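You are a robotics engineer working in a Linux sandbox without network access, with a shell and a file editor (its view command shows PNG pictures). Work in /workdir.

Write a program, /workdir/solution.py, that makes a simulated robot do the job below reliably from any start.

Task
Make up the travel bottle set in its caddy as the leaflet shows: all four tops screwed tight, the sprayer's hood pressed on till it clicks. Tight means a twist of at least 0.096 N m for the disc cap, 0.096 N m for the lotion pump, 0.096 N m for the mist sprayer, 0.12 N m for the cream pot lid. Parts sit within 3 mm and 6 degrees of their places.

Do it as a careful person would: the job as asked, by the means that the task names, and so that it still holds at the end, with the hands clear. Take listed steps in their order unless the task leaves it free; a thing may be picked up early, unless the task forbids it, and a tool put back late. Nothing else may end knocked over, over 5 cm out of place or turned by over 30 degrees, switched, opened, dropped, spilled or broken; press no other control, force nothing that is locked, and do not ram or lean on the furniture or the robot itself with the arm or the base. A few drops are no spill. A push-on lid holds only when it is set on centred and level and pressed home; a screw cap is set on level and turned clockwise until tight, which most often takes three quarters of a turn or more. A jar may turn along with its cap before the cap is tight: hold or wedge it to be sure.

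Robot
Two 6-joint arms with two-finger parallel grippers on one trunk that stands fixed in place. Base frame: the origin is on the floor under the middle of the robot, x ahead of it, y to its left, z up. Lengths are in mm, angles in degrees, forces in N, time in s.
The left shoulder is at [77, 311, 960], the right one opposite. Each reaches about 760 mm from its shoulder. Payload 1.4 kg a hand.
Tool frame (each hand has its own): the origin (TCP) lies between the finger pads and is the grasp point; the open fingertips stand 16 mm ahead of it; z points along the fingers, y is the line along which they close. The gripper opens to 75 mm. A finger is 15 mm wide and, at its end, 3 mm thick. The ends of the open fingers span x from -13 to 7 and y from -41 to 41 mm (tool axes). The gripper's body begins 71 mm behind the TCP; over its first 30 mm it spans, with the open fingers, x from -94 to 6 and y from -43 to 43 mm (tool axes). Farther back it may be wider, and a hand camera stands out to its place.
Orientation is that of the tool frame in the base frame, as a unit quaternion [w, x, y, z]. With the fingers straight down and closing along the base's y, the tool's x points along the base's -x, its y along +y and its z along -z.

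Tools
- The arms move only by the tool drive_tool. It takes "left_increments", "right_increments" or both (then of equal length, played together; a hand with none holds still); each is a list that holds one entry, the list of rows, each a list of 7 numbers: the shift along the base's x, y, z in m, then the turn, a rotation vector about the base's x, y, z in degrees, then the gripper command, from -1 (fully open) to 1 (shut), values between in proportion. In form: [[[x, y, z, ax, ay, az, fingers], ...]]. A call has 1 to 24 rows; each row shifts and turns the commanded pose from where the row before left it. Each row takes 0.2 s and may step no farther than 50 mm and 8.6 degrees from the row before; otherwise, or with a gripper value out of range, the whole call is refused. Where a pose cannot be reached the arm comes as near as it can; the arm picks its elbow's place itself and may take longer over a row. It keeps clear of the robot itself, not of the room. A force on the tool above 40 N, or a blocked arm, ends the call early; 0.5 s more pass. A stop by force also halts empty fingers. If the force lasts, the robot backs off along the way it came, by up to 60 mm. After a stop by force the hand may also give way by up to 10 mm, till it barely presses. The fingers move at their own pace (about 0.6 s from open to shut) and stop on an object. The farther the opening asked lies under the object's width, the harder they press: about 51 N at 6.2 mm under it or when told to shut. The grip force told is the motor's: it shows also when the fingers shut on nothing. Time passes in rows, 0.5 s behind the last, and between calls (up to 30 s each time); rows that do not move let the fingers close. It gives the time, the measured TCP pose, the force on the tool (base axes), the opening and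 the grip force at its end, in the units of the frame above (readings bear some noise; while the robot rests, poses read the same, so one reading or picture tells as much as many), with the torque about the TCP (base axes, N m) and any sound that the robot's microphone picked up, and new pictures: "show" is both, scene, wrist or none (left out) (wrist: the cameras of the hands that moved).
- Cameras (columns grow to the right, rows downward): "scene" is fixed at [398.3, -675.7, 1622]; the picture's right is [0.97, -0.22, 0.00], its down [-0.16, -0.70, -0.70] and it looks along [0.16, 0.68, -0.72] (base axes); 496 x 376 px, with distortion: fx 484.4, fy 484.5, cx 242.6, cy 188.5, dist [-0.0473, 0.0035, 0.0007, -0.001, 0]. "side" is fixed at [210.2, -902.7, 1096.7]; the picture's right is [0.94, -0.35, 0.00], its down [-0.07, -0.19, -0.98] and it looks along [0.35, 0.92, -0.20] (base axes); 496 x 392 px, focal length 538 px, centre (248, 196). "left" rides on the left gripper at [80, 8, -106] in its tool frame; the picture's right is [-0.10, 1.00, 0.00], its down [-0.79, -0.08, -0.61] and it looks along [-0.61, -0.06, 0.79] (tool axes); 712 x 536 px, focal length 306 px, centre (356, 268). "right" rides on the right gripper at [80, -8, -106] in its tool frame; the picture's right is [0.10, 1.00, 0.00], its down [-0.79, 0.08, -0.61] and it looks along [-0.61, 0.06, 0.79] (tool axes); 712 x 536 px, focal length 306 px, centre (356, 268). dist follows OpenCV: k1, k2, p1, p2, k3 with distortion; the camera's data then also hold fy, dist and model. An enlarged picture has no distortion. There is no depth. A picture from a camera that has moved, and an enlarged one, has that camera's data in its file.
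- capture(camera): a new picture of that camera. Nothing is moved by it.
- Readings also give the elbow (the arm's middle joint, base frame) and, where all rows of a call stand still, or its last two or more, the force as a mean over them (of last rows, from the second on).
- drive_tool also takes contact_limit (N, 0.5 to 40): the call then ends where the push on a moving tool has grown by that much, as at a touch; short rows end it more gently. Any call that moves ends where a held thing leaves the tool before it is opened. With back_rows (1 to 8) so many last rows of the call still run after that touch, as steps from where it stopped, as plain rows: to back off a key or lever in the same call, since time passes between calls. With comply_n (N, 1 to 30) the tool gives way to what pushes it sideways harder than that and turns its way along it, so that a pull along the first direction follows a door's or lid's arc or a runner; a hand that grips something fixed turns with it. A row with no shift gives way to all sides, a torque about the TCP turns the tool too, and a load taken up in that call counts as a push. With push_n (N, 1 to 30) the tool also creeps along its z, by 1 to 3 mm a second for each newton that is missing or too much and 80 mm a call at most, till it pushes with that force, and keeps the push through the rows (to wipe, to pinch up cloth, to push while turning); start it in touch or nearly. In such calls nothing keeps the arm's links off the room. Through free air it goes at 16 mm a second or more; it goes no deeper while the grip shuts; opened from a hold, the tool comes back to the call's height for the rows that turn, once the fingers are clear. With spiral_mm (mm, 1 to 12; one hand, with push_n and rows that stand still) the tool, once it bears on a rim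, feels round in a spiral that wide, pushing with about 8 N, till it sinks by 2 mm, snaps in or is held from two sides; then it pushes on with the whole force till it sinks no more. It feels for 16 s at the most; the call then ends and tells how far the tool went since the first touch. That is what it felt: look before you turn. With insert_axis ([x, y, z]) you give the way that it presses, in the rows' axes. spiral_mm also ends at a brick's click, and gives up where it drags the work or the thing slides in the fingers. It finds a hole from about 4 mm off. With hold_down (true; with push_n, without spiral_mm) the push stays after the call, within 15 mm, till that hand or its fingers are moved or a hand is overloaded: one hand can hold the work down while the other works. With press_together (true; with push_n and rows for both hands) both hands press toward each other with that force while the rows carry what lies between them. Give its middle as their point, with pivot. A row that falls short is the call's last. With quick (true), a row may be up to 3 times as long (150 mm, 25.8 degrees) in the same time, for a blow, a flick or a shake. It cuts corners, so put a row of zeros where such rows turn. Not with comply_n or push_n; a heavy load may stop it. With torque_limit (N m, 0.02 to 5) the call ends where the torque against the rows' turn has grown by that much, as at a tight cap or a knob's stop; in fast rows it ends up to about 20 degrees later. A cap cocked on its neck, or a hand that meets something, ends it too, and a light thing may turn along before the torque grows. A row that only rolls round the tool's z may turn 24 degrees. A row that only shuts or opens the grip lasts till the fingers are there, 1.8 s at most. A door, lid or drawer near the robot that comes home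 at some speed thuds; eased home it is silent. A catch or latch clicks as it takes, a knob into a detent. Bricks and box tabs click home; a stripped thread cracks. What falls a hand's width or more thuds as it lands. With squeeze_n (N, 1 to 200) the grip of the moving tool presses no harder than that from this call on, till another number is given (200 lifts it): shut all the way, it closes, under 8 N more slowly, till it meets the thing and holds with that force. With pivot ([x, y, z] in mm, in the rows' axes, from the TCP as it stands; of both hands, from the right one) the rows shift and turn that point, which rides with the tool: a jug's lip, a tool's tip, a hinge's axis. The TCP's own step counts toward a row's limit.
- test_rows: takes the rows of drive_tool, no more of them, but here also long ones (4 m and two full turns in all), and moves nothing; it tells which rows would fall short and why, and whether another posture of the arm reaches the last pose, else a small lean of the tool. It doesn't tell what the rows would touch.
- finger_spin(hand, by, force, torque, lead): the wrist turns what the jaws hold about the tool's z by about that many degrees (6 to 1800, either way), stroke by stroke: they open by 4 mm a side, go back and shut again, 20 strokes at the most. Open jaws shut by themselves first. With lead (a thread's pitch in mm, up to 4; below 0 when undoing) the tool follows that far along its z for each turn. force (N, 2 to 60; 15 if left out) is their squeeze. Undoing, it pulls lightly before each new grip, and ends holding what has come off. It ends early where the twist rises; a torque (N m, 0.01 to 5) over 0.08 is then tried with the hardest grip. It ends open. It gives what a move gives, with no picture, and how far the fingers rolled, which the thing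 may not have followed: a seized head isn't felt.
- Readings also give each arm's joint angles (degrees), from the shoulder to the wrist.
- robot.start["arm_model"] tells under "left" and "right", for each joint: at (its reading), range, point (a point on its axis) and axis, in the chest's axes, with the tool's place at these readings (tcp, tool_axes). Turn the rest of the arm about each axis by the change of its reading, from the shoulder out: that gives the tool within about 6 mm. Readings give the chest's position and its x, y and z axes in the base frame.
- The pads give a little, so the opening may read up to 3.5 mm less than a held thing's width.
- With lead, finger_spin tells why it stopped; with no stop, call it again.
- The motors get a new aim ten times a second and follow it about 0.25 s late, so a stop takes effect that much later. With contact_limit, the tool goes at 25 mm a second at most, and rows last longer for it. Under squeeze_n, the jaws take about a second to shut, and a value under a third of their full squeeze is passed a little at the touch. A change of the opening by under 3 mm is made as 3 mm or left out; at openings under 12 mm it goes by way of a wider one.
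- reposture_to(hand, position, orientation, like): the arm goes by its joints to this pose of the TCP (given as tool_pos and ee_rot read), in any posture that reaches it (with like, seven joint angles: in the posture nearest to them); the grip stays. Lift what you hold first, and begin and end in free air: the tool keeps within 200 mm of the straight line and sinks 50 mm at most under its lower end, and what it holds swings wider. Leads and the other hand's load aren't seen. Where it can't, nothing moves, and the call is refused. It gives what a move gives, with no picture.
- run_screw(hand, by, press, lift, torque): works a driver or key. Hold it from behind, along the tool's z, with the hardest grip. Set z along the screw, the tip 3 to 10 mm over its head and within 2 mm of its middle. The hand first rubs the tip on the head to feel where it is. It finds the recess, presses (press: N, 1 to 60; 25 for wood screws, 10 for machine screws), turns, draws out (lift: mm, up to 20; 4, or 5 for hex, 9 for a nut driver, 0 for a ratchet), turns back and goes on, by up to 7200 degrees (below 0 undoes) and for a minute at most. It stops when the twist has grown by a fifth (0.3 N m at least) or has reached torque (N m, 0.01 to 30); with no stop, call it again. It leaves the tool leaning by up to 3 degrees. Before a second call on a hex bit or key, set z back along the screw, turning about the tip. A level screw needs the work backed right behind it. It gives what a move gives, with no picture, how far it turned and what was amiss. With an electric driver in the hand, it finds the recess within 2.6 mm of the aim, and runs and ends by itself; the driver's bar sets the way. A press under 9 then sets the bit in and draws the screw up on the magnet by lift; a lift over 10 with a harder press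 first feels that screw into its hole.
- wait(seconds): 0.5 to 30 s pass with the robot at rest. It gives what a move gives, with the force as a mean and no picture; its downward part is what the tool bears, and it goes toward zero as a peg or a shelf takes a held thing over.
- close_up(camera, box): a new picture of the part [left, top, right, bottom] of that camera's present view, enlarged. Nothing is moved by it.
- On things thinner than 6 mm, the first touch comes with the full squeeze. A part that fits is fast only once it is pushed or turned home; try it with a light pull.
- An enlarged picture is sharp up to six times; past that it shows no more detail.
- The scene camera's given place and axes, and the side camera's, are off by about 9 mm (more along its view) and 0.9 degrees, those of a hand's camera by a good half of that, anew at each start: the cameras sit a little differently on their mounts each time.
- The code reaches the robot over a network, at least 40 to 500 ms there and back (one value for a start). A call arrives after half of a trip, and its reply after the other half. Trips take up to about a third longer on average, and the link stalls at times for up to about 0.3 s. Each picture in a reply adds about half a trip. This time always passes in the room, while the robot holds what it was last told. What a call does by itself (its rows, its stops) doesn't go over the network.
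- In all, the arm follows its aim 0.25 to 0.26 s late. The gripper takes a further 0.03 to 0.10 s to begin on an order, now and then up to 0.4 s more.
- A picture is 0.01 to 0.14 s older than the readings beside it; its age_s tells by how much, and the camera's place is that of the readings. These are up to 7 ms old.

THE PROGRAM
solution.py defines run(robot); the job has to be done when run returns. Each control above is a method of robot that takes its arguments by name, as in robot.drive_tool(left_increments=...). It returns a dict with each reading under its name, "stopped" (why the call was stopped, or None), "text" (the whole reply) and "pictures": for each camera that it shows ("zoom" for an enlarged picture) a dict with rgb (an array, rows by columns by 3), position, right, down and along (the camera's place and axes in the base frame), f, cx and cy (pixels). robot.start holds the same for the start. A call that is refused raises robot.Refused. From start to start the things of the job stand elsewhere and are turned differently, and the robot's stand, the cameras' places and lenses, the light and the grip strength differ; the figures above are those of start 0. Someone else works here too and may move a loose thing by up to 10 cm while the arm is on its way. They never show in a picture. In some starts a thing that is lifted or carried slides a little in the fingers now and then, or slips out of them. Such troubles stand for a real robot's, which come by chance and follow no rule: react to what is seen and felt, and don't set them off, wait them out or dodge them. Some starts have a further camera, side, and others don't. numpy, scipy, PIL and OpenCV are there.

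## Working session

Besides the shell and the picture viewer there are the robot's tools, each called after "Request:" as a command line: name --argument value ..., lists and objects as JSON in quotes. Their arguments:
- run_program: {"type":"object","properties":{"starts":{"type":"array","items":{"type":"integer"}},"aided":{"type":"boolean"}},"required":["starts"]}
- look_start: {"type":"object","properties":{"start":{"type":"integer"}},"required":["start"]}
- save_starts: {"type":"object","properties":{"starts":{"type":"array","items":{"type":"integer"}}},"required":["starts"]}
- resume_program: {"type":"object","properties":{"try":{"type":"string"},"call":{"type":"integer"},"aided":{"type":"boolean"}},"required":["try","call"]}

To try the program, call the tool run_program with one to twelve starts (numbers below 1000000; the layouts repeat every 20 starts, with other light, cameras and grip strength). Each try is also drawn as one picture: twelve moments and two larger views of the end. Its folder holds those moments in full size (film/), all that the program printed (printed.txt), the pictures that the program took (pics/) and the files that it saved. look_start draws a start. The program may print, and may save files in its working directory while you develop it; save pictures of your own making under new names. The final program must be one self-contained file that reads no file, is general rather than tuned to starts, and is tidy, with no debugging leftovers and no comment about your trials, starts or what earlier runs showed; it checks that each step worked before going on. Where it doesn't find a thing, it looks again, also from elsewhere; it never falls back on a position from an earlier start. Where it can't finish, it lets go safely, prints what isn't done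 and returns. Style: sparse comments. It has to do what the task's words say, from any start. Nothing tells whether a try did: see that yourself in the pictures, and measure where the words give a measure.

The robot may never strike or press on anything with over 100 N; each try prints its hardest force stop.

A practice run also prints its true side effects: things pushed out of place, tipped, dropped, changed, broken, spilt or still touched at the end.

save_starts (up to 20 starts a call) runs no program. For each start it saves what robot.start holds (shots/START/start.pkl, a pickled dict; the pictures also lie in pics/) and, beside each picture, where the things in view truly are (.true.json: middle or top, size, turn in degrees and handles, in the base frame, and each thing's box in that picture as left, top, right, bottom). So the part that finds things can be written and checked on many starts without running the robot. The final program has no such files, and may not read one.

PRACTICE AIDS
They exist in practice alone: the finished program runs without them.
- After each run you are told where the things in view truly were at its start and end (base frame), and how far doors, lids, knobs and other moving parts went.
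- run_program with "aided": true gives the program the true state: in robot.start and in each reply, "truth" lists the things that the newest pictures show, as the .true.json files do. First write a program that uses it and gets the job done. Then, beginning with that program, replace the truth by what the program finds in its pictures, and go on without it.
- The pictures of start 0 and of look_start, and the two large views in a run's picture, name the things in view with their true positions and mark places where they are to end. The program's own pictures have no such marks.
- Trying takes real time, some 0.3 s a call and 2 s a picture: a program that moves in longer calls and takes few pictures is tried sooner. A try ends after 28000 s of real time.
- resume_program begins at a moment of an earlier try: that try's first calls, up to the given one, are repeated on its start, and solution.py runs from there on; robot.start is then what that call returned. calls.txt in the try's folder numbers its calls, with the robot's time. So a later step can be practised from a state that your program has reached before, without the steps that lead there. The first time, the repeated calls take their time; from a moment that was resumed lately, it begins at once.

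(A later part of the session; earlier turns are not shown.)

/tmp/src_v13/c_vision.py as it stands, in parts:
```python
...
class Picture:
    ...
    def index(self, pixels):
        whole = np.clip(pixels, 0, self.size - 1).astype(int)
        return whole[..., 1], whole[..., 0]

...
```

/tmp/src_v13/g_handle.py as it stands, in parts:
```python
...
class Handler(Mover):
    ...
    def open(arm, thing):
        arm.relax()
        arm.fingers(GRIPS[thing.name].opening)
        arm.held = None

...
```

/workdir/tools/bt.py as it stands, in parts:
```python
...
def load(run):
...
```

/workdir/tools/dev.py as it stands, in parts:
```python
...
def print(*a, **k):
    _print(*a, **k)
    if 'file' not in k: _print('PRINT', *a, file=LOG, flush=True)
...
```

```bash
cd /workdir && sed -n 60,218p src/d_arm.py
```

```text
    def __init__(self, robot, name):
        self.robot, self.name, self.sign = robot, name, 1 if name == 'left' else -1
        self.shoulder = np.array(robot.start['chest position']) + (60, 300 * self.sign, 0)
        self.terms, self.terms_cov = self.USUAL.copy(), np.diag(self.SPREAD ** 2)
        self.play, self.reading, self.held, self.heard = np.zeros(6), None, None, ''
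        self.white = WHITE
        self.note(robot.start)
        self.mount = self.given_mount = inv(self.reading) @ Picture(robot.start['pictures'][name]).given
        self.grip, self.command = self.opening, self.reading
        self.lead, self.bias, self.adrift = np.zeros(6), np.zeros(6), 0

    @property
    def camera(self):
        return self.T @ self.mount

    def solids(self):
        return [(self.T, solid) for solid in hand_solids(round(self.opening))]

    def points(self, opening=None):
        return hand_points(round(self.opening if opening is None else opening), tuple(self.mount[:3, 3].round()))

    def model(self, reading, play):
        """The true pose for a reading, and its slope in the model's terms."""
        _, axes, points = posture(self.shoulder, reading)
        place, x = reading[:3, 3], self.terms
        weights = [((points[1] + points[2]) / 2, 1.0), ((points[2] + points[3]) / 2, 0.8),
                   ((points[3] + points[4]) / 2, 0.4), (0.55 * points[4] + 0.45 * place, 1.0)]
        load = np.array([sum(np.cross(at - points[j], -0.00981 * mass * UP) @ axes[j] for at, mass in weights[j - 1:])
                         for j in range(1, 5)])
        offsets = x[:6] + np.r_[0, load * x[12:16], 0] + (play[0] * x[16], 0, 0, 0, play[4] * x[17], 0)
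        T = bent(reading @ pose(x[18:21], rot(x[21:24])), axes, points, offsets)
        T = nudged(shifted(turn_about(self.shoulder, x[9:12]) @ T, x[6:9]), x[24:])
        J = np.vstack([np.radians(np.cross(axes, place - points)).T, axes.T])
        base = np.eye(6)
        base[:3, 3:] = np.radians(np.cross(np.eye(3), place - self.shoulder)).T
        return T, np.c_[J, base, J[:, 1:5] * load, (J * play)[:, [0, 4]], np.kron(np.eye(2), T[:3, :3]), np.eye(6)]

    def reading_for(self, T, play=None, rounds=3):
        reading = nudged(T, gap(self.reading, self.T))
        for _ in range(rounds):
            reading = nudged(reading, gap(T, self.model(reading, self.play if play is None else play)[0]))
        return reading

    def played(self, play, a, b):
        return np.clip(play + (posture(self.shoulder, b)[0] - posture(self.shoulder, a)[0]) / 0.15, -1, 1)

    def room(self, T):
        """Degrees to the nearest joint's limit at this pose; below 0 it is out of reach."""
        angles = posture(self.shoulder, self.reading_for(T, rounds=1))[0]
        return min((angles - LOWEST).min(), (HIGHEST - angles).min())

    def covariance(self):
        return self.slope @ self.terms_cov @ self.slope.T

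    def loosen(self, keep, extra=0.0):
        self.terms[24:] *= keep
        self.terms_cov[24:] *= keep
        self.terms_cov[:, 24:] *= keep
        self.terms_cov[24:, 24:] += np.diag(self.SPREAD[24:] ** 2 * (1 - keep ** 2 + extra ** 2))

    def doubt(self, share):
        """Leaves room for a fault in what has been learnt."""
        self.terms_cov = self.terms_cov + np.diag((share * self.SPREAD) ** 2)

    def learn(self, covariance):
        """Takes T, as a picture has placed it, into the model."""
        seen, before = self.T, self.covariance()
        gain = self.terms_cov @ self.slope.T @ np.linalg.inv(before)
        for _ in range(3):
            self.terms += gain @ gap(seen, self.model(self.reading, self.play)[0])
        self.terms_cov -= gain @ (before - covariance) @ gain.T
        self.terms_cov = (self.terms_cov + self.terms_cov.T) / 2
        self.loosen(1.0, 0.3)
        self.T, self.slope = self.model(self.reading, self.play)

    def note(self, reply):
        w, x, y, z = reply[self.name + '_ee_rot']
        reading = pose(reply[self.name + '_tool_pos'], Rotation.from_quat([x, y, z, w]).as_matrix())
        if self.reading is not None:
            d = gap(reading, self.reading)
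            self.play = self.played(self.play, self.reading, reading)
            self.loosen(np.exp(-(norm(d[:3]) + 3 * norm(d[3:])) / 120))
        self.reading, self.opening = reading, reply[self.name + '_opening']
        self.twist, self.heard = reply[self.name + '_ft_torque'][2], str(reply.get('heard') or '')
        self.T, self.slope = self.model(reading, self.play)

    def picture(self, pause):
        """A picture by the hand's camera, once the arm has come to rest."""
        for _ in range(4):
            if pause:
                self.note(self.robot.wait(seconds=0.7))
            picture = Picture(self.robot.capture(camera=self.name)['pictures'][self.name])
            d = gap(picture.given, self.reading @ self.given_mount)
            self.given_mount = inv(self.reading) @ picture.given
            pause = norm(d[:3]) > 1.2 or norm(d[3:]) > 0.3
            if not pause:
                break
        return picture

    def drive(self, commands, **options):
        fingers = float(np.clip(1 - self.grip / 37.5, -1, 1))
        stops = [self.command] + commands
        commands = [T for a, b in zip(stops, commands) for T in between(a, b, 45, 8)] + commands[-1:] * 2
        for k in range(0, len(commands), 24):
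            part = commands[k:k + 24]
            rows = [[*map(float, gap(b, a) / (1000, 1000, 1000, 1, 1, 1)), fingers]
                    for a, b in zip([self.command] + part, part)]
            try:
                reply = self.robot.drive_tool(**{self.name + '_increments': [rows]}, **options)
            except self.robot.Refused as refusal:
                return str(refusal)
            self.note(reply)
            self.command = part[-1]
            if reply['stopped'] or 'out of reach' in reply['text']:
                self.command, self.lead, self.adrift = self.reading, np.zeros(6), 2
                return reply['stopped'] or 'out of reach'
        return None

    def follow(self, path, push=None):
        """Moves the tool through true poses, exerting a force and torque at each if given."""
        commands, reading, play = [], self.reading, self.play
        for k, T in enumerate(path):
            before = posture(self.shoulder, reading)[0]
            play = self.played(play, reading, self.reading_for(T, play, 1))
            reading = self.reading_for(T, play)
            angles, axes, points = posture(self.shoulder, reading)
            self.lead = np.clip(self.lead + (angles - before) / 0.08, -1, 1)
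            offsets = self.lead * FRICTION
            if push is not None:
                offsets = offsets + levers(reading[:3, 3], axes, points) @ push[k] / STIFFNESS
            commands.append(nudged(bent(reading, axes, points, offsets), self.bias))
        return self.drive(commands)

    def glide(self, path):
        """Moves through free air, which shows how the arm lies off its command or, after a stop, where that is."""
        stopped = self.follow(path)
        if stopped:
            raise Trouble(f'the {self.name} arm was stopped: {stopped}')
        due = bent(self.reading, *posture(self.shoulder, self.reading)[1:], self.lead * FRICTION)
        if self.adrift:
            self.command, self.adrift = nudged(due, self.bias), self.adrift - 1
        else:
            self.bias = np.clip((self.bias + gap(self.command, due)) / 2, -BIAS, BIAS)

    def settle(self, T, shift=0.8, turn=0.6, tries=6):
        for _ in range(tries):
            d = gap(T, self.T)
            if norm(d[:3] * (1, 1, 0.6)) < shift and norm(d[3:]) < turn:
                break
            self.glide(between(self.T, T, 10, 3))

    def fingers(self, opening, squeeze=None):
        self.grip = opening
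        self.drive([self.command] * (4 if squeeze else 1), **({'squeeze_n': squeeze} if squeeze else {}))

    def relax(self):
        """Takes the load off what the hand touches."""
        self.follow([self.T])
```

```bash
cd /workdir && cat > tools/short.py <<'E'
"""shortfall of each top against the thread's end, and twist readings against it (aided runs)"""
import pickle,glob,numpy as np,re,sys
from scipy.spatial.transform import Rotation as Ro
def calls(p):
    f=open(p,'rb')
    while True:
        try: yield pickle.load(f)
        except Exception: return
TOPS={'disc':('disc cap','green refill bottle',843),'pump':('lotion pump','orange refill bottle',820),'sprayer':('mist sprayer','blue refill bottle',819),'lid':('cream pot lid','pink cream pot',803)}
wrap=lambda a:(a+180)%360-180
def series(d):
    C=list(calls(d+'/calls.pkl')); out={}
    for top,(tn,fn,z) in TOPS.items():
        rows=[]
        for i,(name,k,r) in enumerate(C):
            tr=r.get('truth') or []; tr=tr['things'] if isinstance(tr,dict) else tr
            T={t['name']:t for t in tr}
            if tn in T and fn in T and name=='drive_tool':
                p,b=T[tn],T[fn]
                if np.hypot(p['centre'][0]-b['centre'][0],p['centre'][1]-b['centre'][1])<7 and p['centre'][2]<z+7.5 and b['centre'][0]>590 and p.get('yaw') is not None and b.get('yaw') is not None:
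                    h='left' if 'left_increments' in k else 'right'
                    q=r[h+'_ee_rot']; R=Ro.from_quat([*q[1:],q[0]]).as_matrix()
                    rows.append((i,p['centre'][2],p['yaw'],b['yaw'],np.degrees(np.arctan2(-R[0,1],R[1,1])),r[h+'_ft_torque'][2],r[h+'_opening'],T.get('bottle caddy',{}).get('yaw',np.nan),h=='left',*r[h+'_contact_force'],*r[h+'_ft_torque'][:2]))
        out[top]=np.array(rows,float)
    return out
if __name__=='__main__':
    A={}
    for d in sorted(sum((glob.glob(p) for p in sys.argv[1:]),[])):
        try: A[d]=series(d)
        except Exception as e: print(d,e)
    pickle.dump(A,open('/tmp/short.pkl','wb'))
    for top in TOPS:
        L=[]
        for d,S in A.items():
            s=S[top]
            if len(s)<30: continue
            rel=np.degrees(np.unwrap(np.radians(s[:,2]-s[:,3])))
            L.append(round(720-(rel[0]-rel[-1])))
        print(top,sorted(L))
E
python tools/short.py 'runs/02[567]_*' 'runs/03[125]_*'
```

```text
disc [-1, -1, -1, -1, -1, -1, -1, -1, -1, -1, -1, 0, 0, 0, 0, 0, 0, 0, 0, 0, 0, 0, 0, 0, 0, 0, 0, 0, 0, 0, 0, 0, 0, 0, 1, 1, 1, 1, 1, 1, 1, 1, 1, 1, 1, 1, 2, 2, 2, 2, 3, 3, 4, 4, 4, 5, 6, 6, 13]
pump [-1, -1, -1, -1, -1, -1, -1, 0, 0, 0, 0, 0, 0, 0, 0, 0, 0, 0, 0, 0, 0, 0, 0, 0, 0, 0, 0, 0, 0, 0, 0, 0, 0, 0, 0, 0, 0, 0, 0, 0, 1, 1, 1, 1, 1, 1, 1, 1, 1, 1, 2, 2, 3, 4, 4, 5, 5, 6, 9]
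sprayer [-1, -1, -1, -1, -1, -1, 0, 0, 0, 0, 0, 0, 0, 0, 0, 0, 0, 0, 0, 0, 0, 0, 0, 0, 0, 0, 0, 0, 0, 0, 0, 0, 0, 0, 1, 1, 1, 1, 1, 1, 1, 1, 1, 2, 2, 2, 2, 3, 3, 4, 4, 4, 5, 5, 5, 5, 6, 8, 12]
lid [-1, -1, -1, -1, -1, -1, -1, -1, 0, 0, 0, 0, 0, 0, 0, 0, 0, 0, 0, 0, 0, 0, 0, 0, 0, 0, 0, 0, 0, 0, 0, 0, 0, 0, 0, 1, 1, 1, 1, 1, 1, 1, 1, 1, 1, 1, 1, 1, 2, 2, 2, 4, 5, 5, 5, 6, 7]
```

```bash
cd /workdir; cat > /tmp/sh2.py <<'E'
import pickle,numpy as np
A=pickle.load(open('/tmp/short.pkl','rb'))
import matplotlib
E
python /tmp/sh2.py 2>&1 | tail -1; cat > /tmp/sh2.py <<'E'
import pickle,numpy as np
A=pickle.load(open('/tmp/short.pkl','rb'))
wrap=lambda a:(a+180)%360-180
W={'disc':25.5,'pump':26,'sprayer':26,'lid':42}
for top in W:
    P=[]
    for d,S in A.items():
        s=S[top]
        if len(s)<30: continue
        rel=np.degrees(np.unwrap(np.radians(s[:,2]-s[:,3]))); left=720-(rel[0]-rel)
        turning=np.r_[False,(wrap(np.diff(s[:,4]))<-0.7)&(s[1:,6]<W[top]+1)&(s[:-1,6]<W[top]+1)]
        run=turning&(left>40)
        base=np.median(s[run,5])
        for k in np.flatnonzero(turning): P.append((left[k],s[k,5]-base,base,s[k,5]))
    P=np.array(P)
    print(top,'base %.3f sd %.3f'%(P[:,2].mean(),P[:,2].std()))
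    for a,b in ((100,700),(40,100),(33,40),(30,33),(27,30),(24,27),(21,24),(18,21),(15,18),(12,15),(9,12),(7,9),(5,7),(3,5),(2,3),(1,2),(0,1),(-3,0)):
        m=(P[:,0]>=a-.01)&(P[:,0]<b-.01)
        if m.sum(): print('  left %3d..%3d n=%4d mean %.3f sd %.3f  p5 %.2f p95 %.2f max %.2f'%(a,b,m.sum(),P[m,1].mean(),P[m,1].std(),*np.percentile(P[m,1],(5,95,100))))
E
python /tmp/sh2.py
```

```text
ModuleNotFoundError: No module named 'matplotlib'
disc base 0.035 sd 0.005
  left 100..700 n=3568 mean -0.000 sd 0.022  p5 -0.03 p95 0.04 max 0.10
  left  40..100 n= 353 mean 0.001 sd 0.022  p5 -0.04 p95 0.04 max 0.05
  left  33.. 40 n=  49 mean -0.003 sd 0.024  p5 -0.04 p95 0.03 max 0.07
  left  30.. 33 n=  26 mean 0.003 sd 0.022  p5 -0.04 p95 0.03 max 0.05
  left  27.. 30 n=   9 mean 0.001 sd 0.020  p5 -0.03 p95 0.03 max 0.03
  left  24.. 27 n=  14 mean 0.015 sd 0.016  p5 -0.00 p95 0.04 max 0.04
  left  21.. 24 n=  29 mean 0.043 sd 0.023  p5 0.00 p95 0.08 max 0.08
  left  18.. 21 n=  41 mean 0.064 sd 0.030  p5 0.02 p95 0.11 max 0.14
  left  15.. 18 n=  52 mean 0.085 sd 0.032  p5 0.05 p95 0.14 max 0.18
  left  12.. 15 n= 241 mean 0.035 sd 0.060  p5 -0.04 p95 0.13 max 0.21
  left   9.. 12 n= 102 mean 0.122 sd 0.023  p5 0.08 p95 0.16 max 0.17
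  left   7..  9 n= 246 mean 0.059 sd 0.068  p5 -0.02 p95 0.16 max 0.34
  left   5..  7 n= 517 mean 0.041 sd 0.068  p5 -0.03 p95 0.17 max 0.32
  left   3..  5 n=1271 mean 0.026 sd 0.060  p5 -0.03 p95 0.16 max 0.36
  left   2..  3 n= 289 mean 0.040 sd 0.068  p5 -0.03 p95 0.17 max 0.26
  left   1..  2 n=1739 mean 0.018 sd 0.058  p5 -0.04 p95 0.15 max 0.36
  left   0..  1 n=5274 mean 0.017 sd 0.057  p5 -0.04 p95 0.14 max 0.37
  left  -3..  0 n=1413 mean 0.013 sd 0.053  p5 -0.04 p95 0.14 max 0.33
pump base 0.033 sd 0.005
  left 100..700 n=3761 mean 0.000 sd 0.023  p5 -0.04 p95 0.04 max 0.08
  left  40..100 n= 455 mean 0.000 sd 0.023  p5 -0.04 p95 0.04 max 0.07
  left  33.. 40 n=  33 mean -0.003 sd 0.022  p5 -0.04 p95 0.03 max 0.04
  left  30.. 33 n=  14 mean 0.006 sd 0.030  p5 -0.03 p95 0.06 max 0.06
  left  27.. 30 n=  16 mean 0.008 sd 0.021  p5 -0.02 p95 0.05 max 0.05
  left  24.. 27 n=  16 mean 0.015 sd 0.023  p5 -0.02 p95 0.05 max 0.05
  left  21.. 24 n=  16 mean 0.049 sd 0.017  p5 0.02 p95 0.07 max 0.07
  left  18.. 21 n=  30 mean 0.065 sd 0.020  p5 0.03 p95 0.09 max 0.10
  left  15.. 18 n=  53 mean 0.080 sd 0.025  p5 0.04 p95 0.12 max 0.15
  left  12.. 15 n=  75 mean 0.109 sd 0.027  p5 0.06 p95 0.15 max 0.17
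  left   9.. 12 n= 179 mean 0.073 sd 0.067  p5 -0.02 p95 0.17 max 0.23
  left   7..  9 n=  71 mean 0.137 sd 0.022  p5 0.10 p95 0.17 max 0.18
  left   5..  7 n= 426 mean 0.038 sd 0.067  p5 -0.04 p95 0.16 max 0.26
  left   3..  5 n= 248 mean 0.059 sd 0.074  p5 -0.03 p95 0.17 max 0.33
  left   2..  3 n= 240 mean 0.045 sd 0.070  p5 -0.03 p95 0.17 max 0.29
  left   1..  2 n=1249 mean 0.021 sd 0.061  p5 -0.04 p95 0.16 max 0.36
  left   0..  1 n=3097 mean 0.019 sd 0.057  p5 -0.03 p95 0.15 max 0.37
  left  -3..  0 n= 322 mean 0.032 sd 0.073  p5 -0.03 p95 0.17 max 0.33
sprayer base 0.035 sd 0.005
  left 100..700 n=3853 mean 0.000 sd 0.022  p5 -0.04 p95 0.04 max 0.09
  left  40..100 n= 386 mean -0.001 sd 0.023  p5 -0.04 p95 0.04 max 0.08
  left  33.. 40 n=  54 mean -0.002 sd 0.027  p5 -0.04 p95 0.04 max 0.06
  left  30.. 33 n=  13 mean 0.002 sd 0.026  p5 -0.03 p95 0.04 max 0.06
  left  27.. 30 n=  11 mean -0.001 sd 0.016  p5 -0.03 p95 0.02 max 0.02
  left  24.. 27 n=  18 mean 0.031 sd 0.019  p5 0.01 p95 0.06 max 0.06
  left  21.. 24 n=  36 mean 0.042 sd 0.022  p5 0.00 p95 0.07 max 0.08
  left  18.. 21 n=  33 mean 0.067 sd 0.028  p5 0.02 p95 0.12 max 0.14
  left  15.. 18 n=  48 mean 0.085 sd 0.028  p5 0.05 p95 0.13 max 0.17
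  left  12.. 15 n=  74 mean 0.103 sd 0.031  p5 0.06 p95 0.15 max 0.20
  left   9.. 12 n=  99 mean 0.121 sd 0.029  p5 0.08 p95 0.16 max 0.17
  left   7..  9 n=  77 mean 0.141 sd 0.030  p5 0.11 p95 0.18 max 0.19
  left   5..  7 n=  99 mean 0.119 sd 0.066  p5 -0.03 p95 0.18 max 0.21
  left   3..  5 n=  78 mean 0.119 sd 0.074  p5 -0.03 p95 0.19 max 0.21
  left   2..  3 n=  49 mean 0.109 sd 0.073  p5 -0.02 p95 0.19 max 0.19
  left   1..  2 n=  48 mean 0.105 sd 0.099  p5 -0.03 p95 0.27 max 0.28
  left   0..  1 n= 161 mean 0.035 sd 0.103  p5 -0.06 p95 0.23 max 0.33
  left  -3..  0 n=  39 mean 0.107 sd 0.132  p5 -0.05 p95 0.31 max 0.33
lid base 0.039 sd 0.004
  left 100..700 n=3775 mean 0.000 sd 0.023  p5 -0.04 p95 0.04 max 0.10
  left  40..100 n= 387 mean -0.001 sd 0.022  p5 -0.03 p95 0.04 max 0.07
  left  33.. 40 n=  48 mean -0.002 sd 0.027  p5 -0.05 p95 0.03 max 0.07
  left  30.. 33 n=  12 mean 0.004 sd 0.033  p5 -0.05 p95 0.05 max 0.07
  left  27.. 30 n=  24 mean 0.001 sd 0.031  p5 -0.04 p95 0.05 max 0.07
  left  24.. 27 n=  21 mean 0.026 sd 0.023  p5 -0.02 p95 0.06 max 0.06
  left  21.. 24 n=  23 mean 0.048 sd 0.025  p5 0.01 p95 0.08 max 0.09
  left  18.. 21 n=  31 mean 0.077 sd 0.022  p5 0.03 p95 0.11 max 0.12
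  left  15.. 18 n=  59 mean 0.094 sd 0.023  p5 0.06 p95 0.13 max 0.14
  left  12.. 15 n=  97 mean 0.121 sd 0.025  p5 0.08 p95 0.16 max 0.18
  left   9.. 12 n= 112 mean 0.146 sd 0.025  p5 0.11 p95 0.19 max 0.21
  left   7..  9 n=  81 mean 0.162 sd 0.033  p5 0.11 p95 0.20 max 0.22
  left   5..  7 n=  82 mean 0.169 sd 0.040  p5 0.14 p95 0.20 max 0.24
  left   3..  5 n=  75 mean 0.181 sd 0.023  p5 0.15 p95 0.21 max 0.26
  left   2..  3 n=  29 mean 0.182 sd 0.021  p5 0.15 p95 0.22 max 0.22
  left   1..  2 n=  51 mean 0.193 sd 0.095  p5 -0.01 p95 0.35 max 0.41
  left   0..  1 n=  52 mean 0.212 sd 0.121  p5 -0.02 p95 0.38 max 0.38
  left  -3..  0 n=  19 mean 0.219 sd 0.154  p5 -0.05 p95 0.40 max 0.41
```

```bash
cd /workdir && cat > /tmp/sh3.py <<'E'
import pickle,numpy as np
np.set_printoptions(precision=2,suppress=True,linewidth=200)
A=pickle.load(open('/tmp/short.pkl','rb'))
wrap=lambda a:(a+180)%360-180
W={'disc':25.5,'pump':26,'sprayer':26,'lid':42}
ALL={}
for top in W:
    P=[];ALL[top]=[]
    for d,S in A.items():
        s=S[top]
        if len(s)<30: continue
        try: n=pickle.load(open(d+'/state_%s.pkl'%top,'rb'))['n']
        except Exception: continue
        s=s[s[:,0]<=n]
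        rel=np.degrees(np.unwrap(np.radians(s[:,2]-s[:,3]))); left=720-(rel[0]-rel)
        turning=np.r_[False,(wrap(np.diff(s[:,4]))<-0.7)&(s[1:,6]<W[top]+1)&(s[:-1,6]<W[top]+1)]
        base=np.median(s[turning&(left>40),5])
        k=np.flatnonzero(turning&(left<45))
        ALL[top].append((d,left[k],s[k,5]-base,s[k,3],s[k,4],left[-1]))
        P+= [(left[j],s[j,5]-base) for j in k]
        if left[-1]>=7: print(top,d,'end',left[-1],'\n  left',left[k],'\n  tw  ',s[k,5]-base)
    P=np.array(P)
    print(top,' '.join('%d:%.3f(%d)'%(a,P[np.abs(P[:,0]-a)<.5,1].mean(),(np.abs(P[:,0]-a)<.5).sum()) for a in range(20,-2,-1)))
pickle.dump(ALL,open('/tmp/short2.pkl','wb'))
E
python /tmp/sh3.py 2>&1 | cut -c1-420
```

```text
disc runs/027_start60 end 11.999999999999886 
  left [33. 32. 30. 20. 18. 17. 15. 14. 13.] 
  tw   [0.07 0.01 0.05 0.12 0.14 0.16 0.18 0.17 0.21]
disc runs/032_start104 end 7.0 
  left [35. 23. 21. 18. 17. 15. 14. 13. 11.  9.  8.  7.] 
  tw   [0.   0.01 0.06 0.08 0.11 0.14 0.06 0.1  0.12 0.14 0.13 0.19]
disc 20:0.057(11) 19:0.053(11) 18:0.073(19) 17:0.085(17) 16:0.080(15) 15:0.090(20) 14:0.097(28) 13:0.109(27) 12:0.108(20) 11:0.115(33) 10:0.123(32) 9:0.126(37) 8:0.133(37) 7:0.143(40) 6:0.156(40) 5:0.150(42) 4:0.154(38) 3:0.151(37) 2:0.152(29) 1:0.167(39) 0:0.219(58) -1:0.237(12)
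pump runs/025_start48 end 9.0 
  left [42. 30. 19. 17. 16. 14. 13. 12. 11.  9.  9.] 
  tw   [0.01 0.01 0.08 0.12 0.12 0.1  0.14 0.12 0.17 0.15 0.2 ]
pump 20:0.062(12) 19:0.069(7) 18:0.067(11) 17:0.075(24) 16:0.081(11) 15:0.085(18) 14:0.100(24) 13:0.103(19) 12:0.120(32) 11:0.115(29) 10:0.125(27) 9:0.131(33) 8:0.129(38) 7:0.147(33) 6:0.143(43) 5:0.152(35) 4:0.153(38) 3:0.150(36) 2:0.150(38) 1:0.183(43) 0:0.210(58) -1:0.235(15)
sprayer runs/025_start46 end 13.0 
  left [43. 32. 20. 19. 17. 16. 14. 13.] 
  tw   [0.   0.06 0.12 0.14 0.16 0.17 0.16 0.2 ]
sprayer runs/032_start119 end 9.0 
  left [42. 29. 19. 17. 16. 14. 13. 11. 10.  8.] 
  tw   [0.01 0.   0.13 0.06 0.08 0.09 0.11 0.13 0.16 0.19]
sprayer 20:0.063(7) 19:0.069(17) 18:0.065(9) 17:0.075(15) 16:0.094(17) 15:0.085(16) 14:0.098(23) 13:0.105(21) 12:0.112(28) 11:0.116(28) 10:0.125(34) 9:0.128(35) 8:0.147(38) 7:0.139(38) 6:0.147(42) 5:0.148(40) 4:0.154(34) 3:0.154(28) 2:0.149(37) 1:0.172(31) 0:0.195(42) -1:0.234(17)
lid runs/031_start95 end 7.0 
  left [40. 28. 17. 15. 14. 13. 11. 10.  8.  7.] 
  tw   [ 0.   -0.03  0.1   0.11  0.12  0.12  0.15  0.14  0.15  0.22]
lid 20:0.068(10) 19:0.074(9) 18:0.088(12) 17:0.077(14) 16:0.098(20) 15:0.101(25) 14:0.108(27) 13:0.120(35) 12:0.133(35) 11:0.142(33) 10:0.141(39) 9:0.155(40) 8:0.158(42) 7:0.171(38) 6:0.173(41) 5:0.176(39) 4:0.178(33) 3:0.184(42) 2:0.182(29) 1:0.212(47) 0:0.259(43) -1:0.289(15)
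```

```bash
cd /workdir && cat > /tmp/sh4.py <<'E'
import pickle,numpy as np
np.set_printoptions(precision=2,suppress=True,linewidth=200)
A=pickle.load(open('/tmp/short.pkl','rb'))
for d,top in (('runs/027_start60','disc'),('runs/025_start46','sprayer'),('runs/025_start48','pump')):
    s=A[d][top]; n=pickle.load(open(d+'/state_%s.pkl'%top,'rb'))['n']; s=s[s[:,0]<=n]
    print(d,top); print(s[:7][:,[0,1,2,3,4,5,6]]); print(s[-15:-2][:,[0,1,2,3,4,5,6,7,9,10,11]])
E
python /tmp/sh4.py
```

```text
runs/027_start60 disc
[[241.   849.   -50.   -91.    41.     0.05  25.4 ]
 [242.   849.   -50.   -91.    41.03  -0.06  25.4 ]
 [243.   849.   -50.   -91.    41.23  -0.06  25.4 ]
 [244.   849.   -50.   -91.    40.98  -0.01  25.4 ]
 [245.   849.   -50.   -91.    40.89  -0.02  25.4 ]
 [246.   850.   -50.   -91.    40.95   0.01  25.4 ]
 [247.   849.   -53.   -92.    38.33   0.    25.4 ]]
[[371.   843.     5.   -93.    39.2    0.09  25.   -91.     2.4   -1.9    1.4 ]
 [372.   843.    -7.   -93.    26.98   0.06  25.   -91.     1.     0.5    0.1 ]
 [373.   843.   -19.   -93.    15.16   0.11  25.   -91.     1.7   -1.5    0.4 ]
 [374.   843.   -20.   -93.    13.57   0.05  25.   -91.     2.4   -0.3    1.2 ]
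 [375.   843.   -22.   -93.    12.27   0.09  25.   -91.     1.6   -0.5    0.9 ]
 [376.   843.   -33.   -94.     0.56   0.16  25.   -91.     1.5   -0.3    0.4 ]
 [377.   843.   -35.   -94.    -0.97   0.18  25.   -91.     2.4   -1.2    1.8 ]
 [378.   843.   -36.   -94.    -2.61   0.2   25.   -91.     0.8   -0.3    1.1 ]
 [379.   843.   -38.   -94.    -3.74   0.22  25.   -91.     1.7   -1.     0.9 ]
 [380.   843.   -39.   -94.    -5.23   0.21  25.   -91.     2.7   -1.5    0.4 ]
 [381.   843.   -40.   -94.    -6.67   0.25  25.   -91.     1.9   -1.7    1.2 ]
 [382.   843.   -40.   -94.    -6.57   0.06  25.   -91.    -0.4   -0.1   -0.9 ]
 [383.   843.   -40.   -93.    -6.72   0.    46.1  -91.     0.6   -0.4   -0.6 ]]
runs/025_start46 sprayer
[[608.   825.   -57.   -91.    32.25  -0.04  25.2 ]
 [609.   826.   -57.   -91.    32.46   0.04  25.2 ]
 [610.   825.   -57.   -91.    32.36  -0.03  25.2 ]
 [611.   825.   -57.   -91.    32.49   0.01  25.2 ]
 [612.   825.   -57.   -91.    32.72  -0.03  25.2 ]
 [613.   825.   -59.   -92.    30.51   0.01  25.2 ]
 [614.   825.   -62.   -93.    27.38   0.03  25.2 ]]
[[763.   820.   -12.   -93.    24.66  -0.02  45.9  -92.     2.2   -1.8    0.2 ]
 [767.   823.   -12.   -93.    24.82   0.    24.9  -92.    -0.9    1.    -0.8 ]
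 [768.   820.   -14.   -94.    22.3    0.    24.9  -92.     2.1   -0.8    1.  ]
 [769.   820.   -17.   -94.    19.17   0.03  24.9  -92.     1.7   -1.7    1.6 ]
 [770.   820.   -29.   -95.     7.62   0.09  24.9  -92.     1.8   -1.3    1.  ]
 [771.   820.   -41.   -95.    -4.23   0.15  24.9  -92.     0.4   -1.     0.2 ]
 [772.   819.   -42.   -95.    -5.82   0.17  24.9  -92.     1.1   -1.1    1.2 ]
 [773.   819.   -44.   -95.    -7.     0.19  24.9  -92.    -0.1   -1.6    1.2 ]
 [774.   820.   -45.   -95.    -8.8    0.2   24.9  -92.     1.1   -1.6    0.  ]
 [775.   819.   -47.   -95.   -10.14   0.19  24.9  -92.     0.7   -1.4    0.1 ]
 [776.   819.   -48.   -95.   -11.47   0.23  24.9  -92.     0.7   -1.3    1.8 ]
 [777.   820.   -48.   -94.   -11.37   0.09  24.9  -92.    -1.4    0.1   -0.7 ]
 [778.   819.   -47.   -94.   -11.36   0.02  45.9  -92.    -1.     0.5   -1.9 ]]
runs/025_start48 pump
[[ 469.    826.    -98.    -92.    -21.61    0.     25.  ]
 [ 470.    826.    -98.    -92.    -21.59    0.07   25.  ]
 [ 471.    826.    -98.    -92.    -21.59    0.02   25.  ]
 [ 472.    826.    -98.    -92.    -21.6     0.04   25.  ]
 [ 473.    826.    -98.    -92.    -21.61   -0.03   25.  ]
 [ 474.    826.   -100.    -93.    -24.25    0.06   25.  ]
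 [ 475.    826.   -103.    -94.    -27.24    0.08   25.  ]]
[[721.   820.   -59.   -95.     9.36   0.04  25.   -92.    -2.1    0.7    2.  ]
 [722.   820.   -71.   -95.    -2.44   0.04  25.   -92.     1.6   -0.5   -0.1 ]
 [723.   820.   -82.   -95.   -14.42   0.11  25.   -92.     2.7   -1.1    0.7 ]
 [724.   820.   -84.   -95.   -15.5    0.15  25.   -92.     3.5   -1.4   -0.7 ]
 [725.   820.   -85.   -95.   -17.12   0.15  25.   -92.     2.3   -1.8    0.5 ]
 [726.   820.   -87.   -95.   -18.88   0.13  25.   -92.     1.4   -1.3    0.2 ]
 [727.   820.   -88.   -95.   -19.97   0.17  25.   -93.     3.    -1.5   -0.4 ]
 [728.   820.   -90.   -96.   -21.55   0.15  25.   -93.     0.7   -0.2    0.3 ]
 [729.   820.   -91.   -96.   -22.74   0.2   25.   -93.     1.1    0.1    0.4 ]
 [730.   820.   -93.   -96.   -24.74   0.18  25.   -94.     1.8    0.3    0.6 ]
 [731.   820.   -94.   -97.   -25.89   0.23  25.   -94.    -2.6    0.1    1.3 ]
 [732.   820.   -94.   -96.   -25.73   0.16  25.   -94.    -1.4   -0.1    0.6 ]
 [733.   820.   -91.   -94.   -25.74   0.06  58.   -94.     0.     0.5    1.3 ]]
```

```bash
cd /workdir && cat > /tmp/sh5.py <<'E'
import pickle,numpy as np
np.set_printoptions(precision=2,suppress=True,linewidth=200)
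ALL=pickle.load(open('/tmp/short2.pkl','rb'))
for top,L in ALL.items():
    last=np.array([tw[-1] for d,left,tw,fy,h,e in L if e<=1])
    n=[int((left<=left[-1]+0.6).sum()) for d,left,tw,fy,h,e in L if e<=1]
    print(top,'last at hard stop',np.sort(last)); print('   steps at end',np.bincount(n))
    b=[np.mean((tw-np.interp(left,(2,5,7,10,14,20,29),np.array((.152,.15,.14,.125,.1,.065,0))*(1.2 if top=='lid' else 1)))[(left>2)&(left<25)]) for d,left,tw,fy,h,e in L]
    print('   bias sd %.3f'%np.std(b),np.sort(b)[-6:].round(3))
for top in ('pump','sprayer'):
  for d,left,tw,fy,h,e in ALL[top][:14]: print(top,e.round(),tw[-9:],fy[-5:])
E
python /tmp/sh5.py
```

```text
disc last at hard stop [0.16 0.19 0.19 0.2  0.2  0.2  0.2  0.21 0.21 0.21 0.22 0.22 0.23 0.23 0.23 0.23 0.24 0.24 0.25 0.25 0.25 0.26 0.26 0.26 0.27 0.27 0.27 0.27 0.28 0.28 0.29 0.29 0.29 0.3  0.3  0.31 0.31 0.31 0.31
 0.31 0.32 0.33 0.34 0.34 0.36 0.37]
   steps at end [ 0 23 20  3]
   bias sd 0.014 [0.01 0.01 0.01 0.01 0.01 0.08]
pump last at hard stop [0.17 0.17 0.19 0.2  0.2  0.2  0.21 0.21 0.21 0.22 0.22 0.23 0.24 0.24 0.24 0.24 0.24 0.24 0.25 0.25 0.25 0.26 0.26 0.26 0.26 0.26 0.27 0.27 0.27 0.27 0.27 0.27 0.28 0.28 0.28 0.29 0.29 0.31 0.31
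 0.32 0.32 0.33 0.34 0.34 0.35 0.35 0.36 0.36 0.36 0.37]
   steps at end [ 0 23 23  1  2  0  0  1]
   bias sd 0.014 [0.01 0.01 0.01 0.01 0.03 0.03]
sprayer last at hard stop [0.15 0.17 0.17 0.19 0.19 0.19 0.19 0.19 0.2  0.2  0.2  0.2  0.21 0.21 0.21 0.21 0.21 0.21 0.22 0.22 0.23 0.23 0.24 0.25 0.25 0.25 0.26 0.26 0.27 0.27 0.28 0.28 0.28 0.29 0.29 0.29 0.3  0.31 0.32
 0.32 0.33 0.33 0.33]
   steps at end [ 0 26 14  2  0  0  1]
   bias sd 0.017 [0.01 0.01 0.02 0.02 0.02 0.07]
lid last at hard stop [0.16 0.19 0.21 0.22 0.22 0.22 0.23 0.24 0.24 0.26 0.26 0.27 0.27 0.27 0.27 0.28 0.28 0.29 0.29 0.29 0.3  0.3  0.31 0.31 0.32 0.32 0.32 0.33 0.33 0.33 0.34 0.34 0.34 0.34 0.34 0.35 0.35 0.36 0.37
 0.38 0.38 0.38 0.38 0.39 0.39 0.4  0.41 0.41]
   steps at end [ 0 31 13  4]
   bias sd 0.010 [0.01 0.01 0.01 0.02 0.02 0.02]
pump 2.0 [-0.01  0.01  0.05  0.13  0.16  0.14  0.19] [-93. -93. -93. -93. -93.]
pump -1.0 [0.   0.   0.03 0.15 0.18 0.18 0.14 0.15 0.26] [-94. -94. -94. -94. -94.]
pump 1.0 [0.02 0.01 0.13 0.13 0.15 0.14 0.15 0.17 0.24] [-93. -93. -93. -93. -94.]
pump 1.0 [0.11 0.15 0.12 0.14 0.18 0.15 0.15 0.14 0.27] [-93. -93. -94. -94. -94.]
pump 0.0 [0.12 0.14 0.15 0.13 0.19 0.14 0.16 0.19 0.35] [-94. -94. -94. -94. -95.]
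pump 0.0 [0.11 0.12 0.11 0.13 0.13 0.09 0.1  0.14 0.29] [-93. -93. -93. -93. -93.]
pump 1.0 [0.16 0.14 0.14 0.14 0.15 0.12 0.16 0.18 0.36] [-94. -94. -94. -94. -94.]
pump 0.0 [0.05 0.02 0.1  0.11 0.11 0.15 0.12 0.14 0.27] [-95. -95. -95. -95. -95.]
pump 9.0 [0.08 0.12 0.12 0.1  0.14 0.12 0.17 0.15 0.2 ] [-95. -96. -96. -96. -97.]
pump 6.0 [0.09 0.06 0.09 0.13 0.06 0.18 0.09 0.16 0.22] [-93. -93. -93. -93. -93.]
pump 0.0 [0.13 0.17 0.15 0.16 0.18 0.17 0.14 0.18 0.37] [-94. -94. -95. -95. -96.]
pump 0.0 [0.12 0.15 0.09 0.17 0.16 0.15 0.13 0.18 0.27] [-96. -96. -96. -96. -96.]
pump 1.0 [0.1  0.12 0.17 0.11 0.14 0.13 0.16 0.18 0.26] [-93. -93. -93. -94. -94.]
pump 0.0 [0.17 0.12 0.12 0.13 0.13 0.12 0.13 0.18 0.36] [-95. -95. -95. -95. -95.]
sprayer -1.0 [0.09 0.1  0.14 0.14 0.12 0.15 0.17 0.13 0.28] [-94. -94. -94. -94. -94.]
sprayer 0.0 [0.14 0.09 0.15 0.14 0.08 0.15 0.13 0.17 0.2 ] [-94. -94. -94. -94. -94.]
sprayer 0.0 [0.1  0.17 0.17 0.18 0.17 0.18 0.18 0.16 0.21] [-95. -95. -95. -95. -96.]
sprayer 0.0 [-0.04  0.01  0.04  0.16  0.16  0.11  0.3   0.33] [-94. -94. -94. -94. -94.]
sprayer 2.0 [0.02 0.09 0.12 0.1  0.12 0.11 0.15 0.15 0.19] [-96. -96. -96. -96. -96.]
sprayer 0.0 [0.03 0.04 0.14 0.13 0.11 0.16 0.13 0.17 0.2 ] [-93. -93. -93. -93. -93.]
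sprayer 13.0 [0.   0.06 0.12 0.14 0.16 0.17 0.16 0.2 ] [-95. -95. -95. -95. -95.]
sprayer 0.0 [0.05 0.16 0.18 0.16 0.16 0.19 0.13 0.13 0.27] [-95. -95. -95. -95. -96.]
sprayer 0.0 [0.13 0.18 0.14 0.15 0.17 0.15 0.11 0.23 0.22] [-98. -98. -98. -98. -98.]
sprayer -1.0 [-0.02 -0.02  0.04  0.14  0.14  0.14  0.15  0.13  0.25] [-94. -94. -94. -94. -94.]
sprayer 0.0 [0.09 0.09 0.18 0.15 0.16 0.14 0.14 0.16 0.23] [-96. -96. -96. -96. -96.]
sprayer 0.0 [0.09 0.12 0.13 0.18 0.13 0.17 0.08 0.15 0.29] [-96. -96. -96. -96. -97.]
sprayer 0.0 [-0.01  0.04  0.13  0.12  0.15  0.14  0.15  0.12  0.22] [-95. -95. -95. -95. -95.]
sprayer 0.0 [0.12 0.13 0.15 0.17 0.16 0.14 0.12 0.14 0.29] [-96. -96. -96. -96. -96.]
```

```bash
cd /workdir && cat > /tmp/rule.py <<'E'
import numpy as np
rng=np.random.default_rng(0)
def ramp(left,k): return k*np.interp(left,(6.5,29.5),(.152,0))
def trial(rule,L,k):
    left=rng.uniform(60,150); slip=k**.7*(rng.uniform(.15,.18) if rng.random()<.07 else rng.uniform(.19,.37)); over=0
    for s in range(12):
        room=rng.uniform(40,110); turned=0; tw=[0,0]; bias=rng.normal(0,.007)+(rng.uniform(.02,.08) if rng.random()<.03 else 0); flex=0
        while True:
            step=1.5 if max(tw[-2:])>.06 else 3 if len(tw)<4 else 12
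            step=min(step,(room-turned)//min(step,3)*min(step,3))
            if step<=0: break
            turned+=step; d=min(step,left); left-=d; flex+=step-d
            t=ramp(left,k)+.13*flex
            if flex and t>max(slip,ramp(0,k)):
                lim=max(slip-ramp(0,k),0)/.13; over+=flex-lim; flex=lim; t=ramp(0,k)+.13*flex
            tw.append(t+bias+rng.normal(0,.021))
            if rule(tw,L): return left,over
    return left,over
def lasting(tw,L): return min(tw[-16:])>.06 and np.median(tw[-16:])>L+.02
R={
'now':lambda t,L: lasting(t,L) or t[-2]>L+.02 and t[-1]>L+.09,
'hi.12':lambda t,L: lasting(t,L) or t[-2]>L+.02 and t[-1]>L+.12,
'hi.14|m4.09':lambda t,L: lasting(t,L) or t[-2]>L+.02 and t[-1]>L+.14 or np.mean(t[-4:])>L+.09,
'hi.15|m5.09':lambda t,L: lasting(t,L) or t[-2]>L+.02 and t[-1]>L+.15 or np.mean(t[-5:])>L+.09,
'hi.15|m6.08':lambda t,L: lasting(t,L) or t[-2]>L+.02 and t[-1]>L+.15 or np.mean(t[-6:])>L+.08,
'hi.15|m8.07':lambda t,L: lasting(t,L) or t[-2]>L+.02 and t[-1]>L+.15 or np.mean(t[-8:])>L+.07,
'x2.6|m6 1.8':lambda t,L: lasting(t,L) or t[-2]>1.2*L and t[-1]>2.6*L or np.mean(t[-6:])>1.8*L,
'x2.5|m7 1.75':lambda t,L: lasting(t,L) or t[-2]>1.2*L and t[-1]>2.5*L or np.mean(t[-7:])>1.75*L,
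'x2.6|m8 1.7':lambda t,L: lasting(t,L) or t[-2]>1.2*L and t[-1]>2.6*L or np.mean(t[-8:])>1.7*L,
'x2.7|m8 1.75':lambda t,L: lasting(t,L) or t[-2]>1.2*L and t[-1]>2.7*L or np.mean(t[-8:])>1.75*L,
}
for n,r in R.items():
    for L,k in ((.096,1),(.12,1.21)):
        X=np.array([trial(r,L,k) for _ in range(12000)])
        print('%-14s L%.3f  left>3 %.2f%% >6 %.2f%% >10 %.2f%% >15 %.3f%% | caddy turn mean %.1f p90 %.1f p99 %.1f'%(n,L,*[100*np.mean(X[:,0]>a) for a in (3,6,10,15)],X[:,1].mean(),*np.percentile(X[:,1],(90,99))))
E
time python /tmp/rule.py
```

```text
now            L0.096  left>3 18.32% >6 8.88% >10 1.67% >15 0.258% | caddy turn mean 0.7 p90 1.6 p99 10.9
now            L0.120  left>3 31.09% >6 14.09% >10 1.44% >15 0.150% | caddy turn mean 0.4 p90 0.9 p99 7.5
hi.12          L0.096  left>3 2.12% >6 1.40% >10 0.39% >15 0.042% | caddy turn mean 1.9 p90 5.2 p99 23.0
hi.12          L0.120  left>3 3.33% >6 1.64% >10 0.28% >15 0.008% | caddy turn mean 1.4 p90 3.6 p99 19.3
hi.14|m4.09    L0.096  left>3 2.44% >6 1.58% >10 0.43% >15 0.008% | caddy turn mean 1.8 p90 4.7 p99 18.2
hi.14|m4.09    L0.120  left>3 3.32% >6 1.72% >10 0.28% >15 0.000% | caddy turn mean 1.4 p90 3.8 p99 16.9
hi.15|m5.09    L0.096  left>3 2.00% >6 1.26% >10 0.32% >15 0.033% | caddy turn mean 2.2 p90 5.8 p99 20.2
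hi.15|m5.09    L0.120  left>3 2.48% >6 1.46% >10 0.23% >15 0.000% | caddy turn mean 1.7 p90 4.5 p99 18.3
hi.15|m6.08    L0.096  left>3 1.98% >6 1.27% >10 0.22% >15 0.008% | caddy turn mean 2.1 p90 5.5 p99 18.8
hi.15|m6.08    L0.120  left>3 2.51% >6 1.45% >10 0.27% >15 0.000% | caddy turn mean 1.5 p90 4.1 p99 15.5
hi.15|m8.07    L0.096  left>3 1.98% >6 1.24% >10 0.22% >15 0.000% | caddy turn mean 1.8 p90 5.0 p99 16.0
hi.15|m8.07    L0.120  left>3 2.02% >6 1.07% >10 0.18% >15 0.000% | caddy turn mean 1.3 p90 3.5 p99 13.3
x2.6|m6 1.8    L0.096  left>3 2.44% >6 1.57% >10 0.39% >15 0.008% | caddy turn mean 1.8 p90 5.0 p99 16.3
x2.6|m6 1.8    L0.120  left>3 1.46% >6 0.72% >10 0.07% >15 0.000% | caddy turn mean 2.6 p90 6.6 p99 22.0
x2.5|m7 1.75   L0.096  left>3 2.16% >6 1.30% >10 0.30% >15 0.000% | caddy turn mean 1.7 p90 4.6 p99 15.4
x2.5|m7 1.75   L0.120  left>3 1.64% >6 0.75% >10 0.04% >15 0.000% | caddy turn mean 2.4 p90 6.3 p99 21.0
x2.6|m8 1.7    L0.096  left>3 2.09% >6 1.35% >10 0.35% >15 0.000% | caddy turn mean 1.7 p90 4.6 p99 15.4
x2.6|m8 1.7    L0.120  left>3 1.41% >6 0.69% >10 0.07% >15 0.000% | caddy turn mean 2.4 p90 6.4 p99 17.6
x2.7|m8 1.75   L0.096  left>3 1.73% >6 1.09% >10 0.19% >15 0.000% | caddy turn mean 2.2 p90 5.8 p99 16.7
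x2.7|m8 1.75   L0.120  left>3 1.38% >6 0.56% >10 0.10% >15 0.000% | caddy turn mean 2.9 p90 7.4 p99 21.1
real	1m34.386s
user	1m18.622s
sys	0m0.096s
```

```bash
cd /workdir && python - <<'E'
src=open('/tmp/rule.py').read()
exec(src[:src.index("R={")])
def mk(N,hi,lo):
    def r(t,L):
        if lasting(t,L) or t[-2]>L+.02 and t[-1]>L+hi: return True
        return len(t)>N+2 and t[-N-2]>L+.02 and t[-N-1]>L+lo
    return r
for N,hi,lo in ((2,.14,.09),(3,.14,.09),(3,.12,.09),(4,.14,.09),(3,.13,.08),(4,.13,.08),(4,.13,.07),(5,.13,.07),(5,.13,.06)):
    for L,k in ((.096,1),(.12,1.21)):
        X=np.array([trial(mk(N,hi,lo),L,k) for _ in range(7000)])
        print('%s L%.3f  left>3 %.2f%% >6 %.2f%% >10 %.2f%% >15 %.3f%% | caddy turn mean %.1f p90 %.1f p99 %.1f'%((N,hi,lo),L,*[100*np.mean(X[:,0]>a) for a in (3,6,10,15)],X[:,1].mean(),*np.percentile(X[:,1],(90,99))))
E
sed -n 48,84p src/h_job.py
```

```text
(2, 0.14, 0.09) L0.096  left>3 7.59% >6 1.67% >10 0.37% >15 0.014% | caddy turn mean 1.4 p90 4.0 p99 13.5
(2, 0.14, 0.09) L0.120  left>3 13.66% >6 2.50% >10 0.43% >15 0.000% | caddy turn mean 0.9 p90 3.2 p99 10.3
(3, 0.14, 0.09) L0.096  left>3 3.97% >6 1.41% >10 0.30% >15 0.029% | caddy turn mean 1.6 p90 5.2 p99 14.4
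(3, 0.14, 0.09) L0.120  left>3 5.83% >6 1.40% >10 0.20% >15 0.000% | caddy turn mean 1.1 p90 4.2 p99 11.1
(3, 0.12, 0.09) L0.096  left>3 4.29% >6 1.73% >10 0.61% >15 0.043% | caddy turn mean 1.3 p90 3.9 p99 14.0
(3, 0.12, 0.09) L0.120  left>3 6.86% >6 2.26% >10 0.40% >15 0.000% | caddy turn mean 0.8 p90 2.5 p99 10.7
(4, 0.14, 0.09) L0.096  left>3 1.90% >6 0.76% >10 0.11% >15 0.014% | caddy turn mean 2.0 p90 6.5 p99 15.1
(4, 0.14, 0.09) L0.120  left>3 2.50% >6 1.00% >10 0.16% >15 0.000% | caddy turn mean 1.3 p90 4.3 p99 12.8
(3, 0.13, 0.08) L0.096  left>3 7.23% >6 1.86% >10 0.44% >15 0.014% | caddy turn mean 1.1 p90 3.8 p99 11.1
(3, 0.13, 0.08) L0.120  left>3 10.29% >6 1.93% >10 0.49% >15 0.014% | caddy turn mean 0.7 p90 2.1 p99 8.9
(4, 0.13, 0.08) L0.096  left>3 3.41% >6 1.64% >10 0.46% >15 0.014% | caddy turn mean 1.4 p90 4.6 p99 12.7
(4, 0.13, 0.08) L0.120  left>3 4.47% >6 1.73% >10 0.17% >15 0.000% | caddy turn mean 0.9 p90 2.6 p99 10.0
(4, 0.13, 0.07) L0.096  left>3 6.11% >6 1.89% >10 0.51% >15 0.029% | caddy turn mean 1.0 p90 3.0 p99 9.5
(4, 0.13, 0.07) L0.120  left>3 8.24% >6 1.79% >10 0.31% >15 0.000% | caddy turn mean 0.6 p90 1.6 p99 8.1
(5, 0.13, 0.07) L0.096  left>3 3.09% >6 1.24% >10 0.33% >15 0.000% | caddy turn mean 1.3 p90 3.8 p99 11.8
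(5, 0.13, 0.07) L0.120  left>3 3.27% >6 1.34% >10 0.23% >15 0.000% | caddy turn mean 0.8 p90 2.5 p99 9.5
(5, 0.13, 0.06) L0.096  left>3 4.83% >6 1.74% >10 0.46% >15 0.029% | caddy turn mean 0.9 p90 2.8 p99 9.3
(5, 0.13, 0.06) L0.120  left>3 5.47% >6 1.67% >10 0.27% >15 0.000% | caddy turn mean 0.6 p90 1.5 p99 7.8
        if best[0] < 8:
            raise Trouble(f'no room to turn the {top.name}')
        return best[1]

    def stroke(self, arm, top, readings):
        """Turns the held top clockwise as far as the hand has room. Gives the angle, and whether it is tight.

        The twist is read against the usual reading of earlier strokes. It climbs steeply at the
        thread's end, and stays level above the least twist where the caddy turns along.
        """
        start, axis, least = arm.T, top.parent.place, THREADS[top.name].tight
        turned, twists, tight = 0, [0, 0], False

        def goal(angle):
            return shifted(turn_about(axis, -angle * UP) @ start, -PITCH * angle / 360 * UP)

        def ease(angle):
            return self.ease(arm, [goal(angle)], GRIPS[top.name].opening)
        cramped = np.clip(ease(0) - 2, -3, 0)
        while not tight and self.grips(arm, top):
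            steps = [1.5] if max(twists[-2:]) > 0.06 else [3] if len(twists) < 4 else [3, 6, 9, 12]
            angles = list(takewhile(lambda angle: ease(angle) >= cramped, np.add(turned, steps)))
            if not angles:
                break
            turned, path = angles[-1], [goal(angle) for angle in angles[::-2][::-1]]
            if arm.follow(path, [downward(2)] * len(path)):
                raise Trouble(f'the {arm.name} arm was stopped while turning the {top.name}')
            twists.append(arm.twist - np.median(readings))
            if twists[-1] < 0.06:
                readings.append(arm.twist)
            lasting = min(twists[-16:]) > 0.06 and np.median(twists[-16:]) > least + 0.02
            tight = lasting or twists[-2] > least + 0.02 and twists[-1] > least + 0.09
        say('   stroke', top.name, turned, np.array(twists[2:]), 'base %.2f' % np.median(readings), arm.opening)
        self.open(arm, top)
        top.seat(top.parent, nudged(top.local, (0, 0, -PITCH * turned / 360, 0, 0, -turned)), THREADED)
        return turned, tight
```

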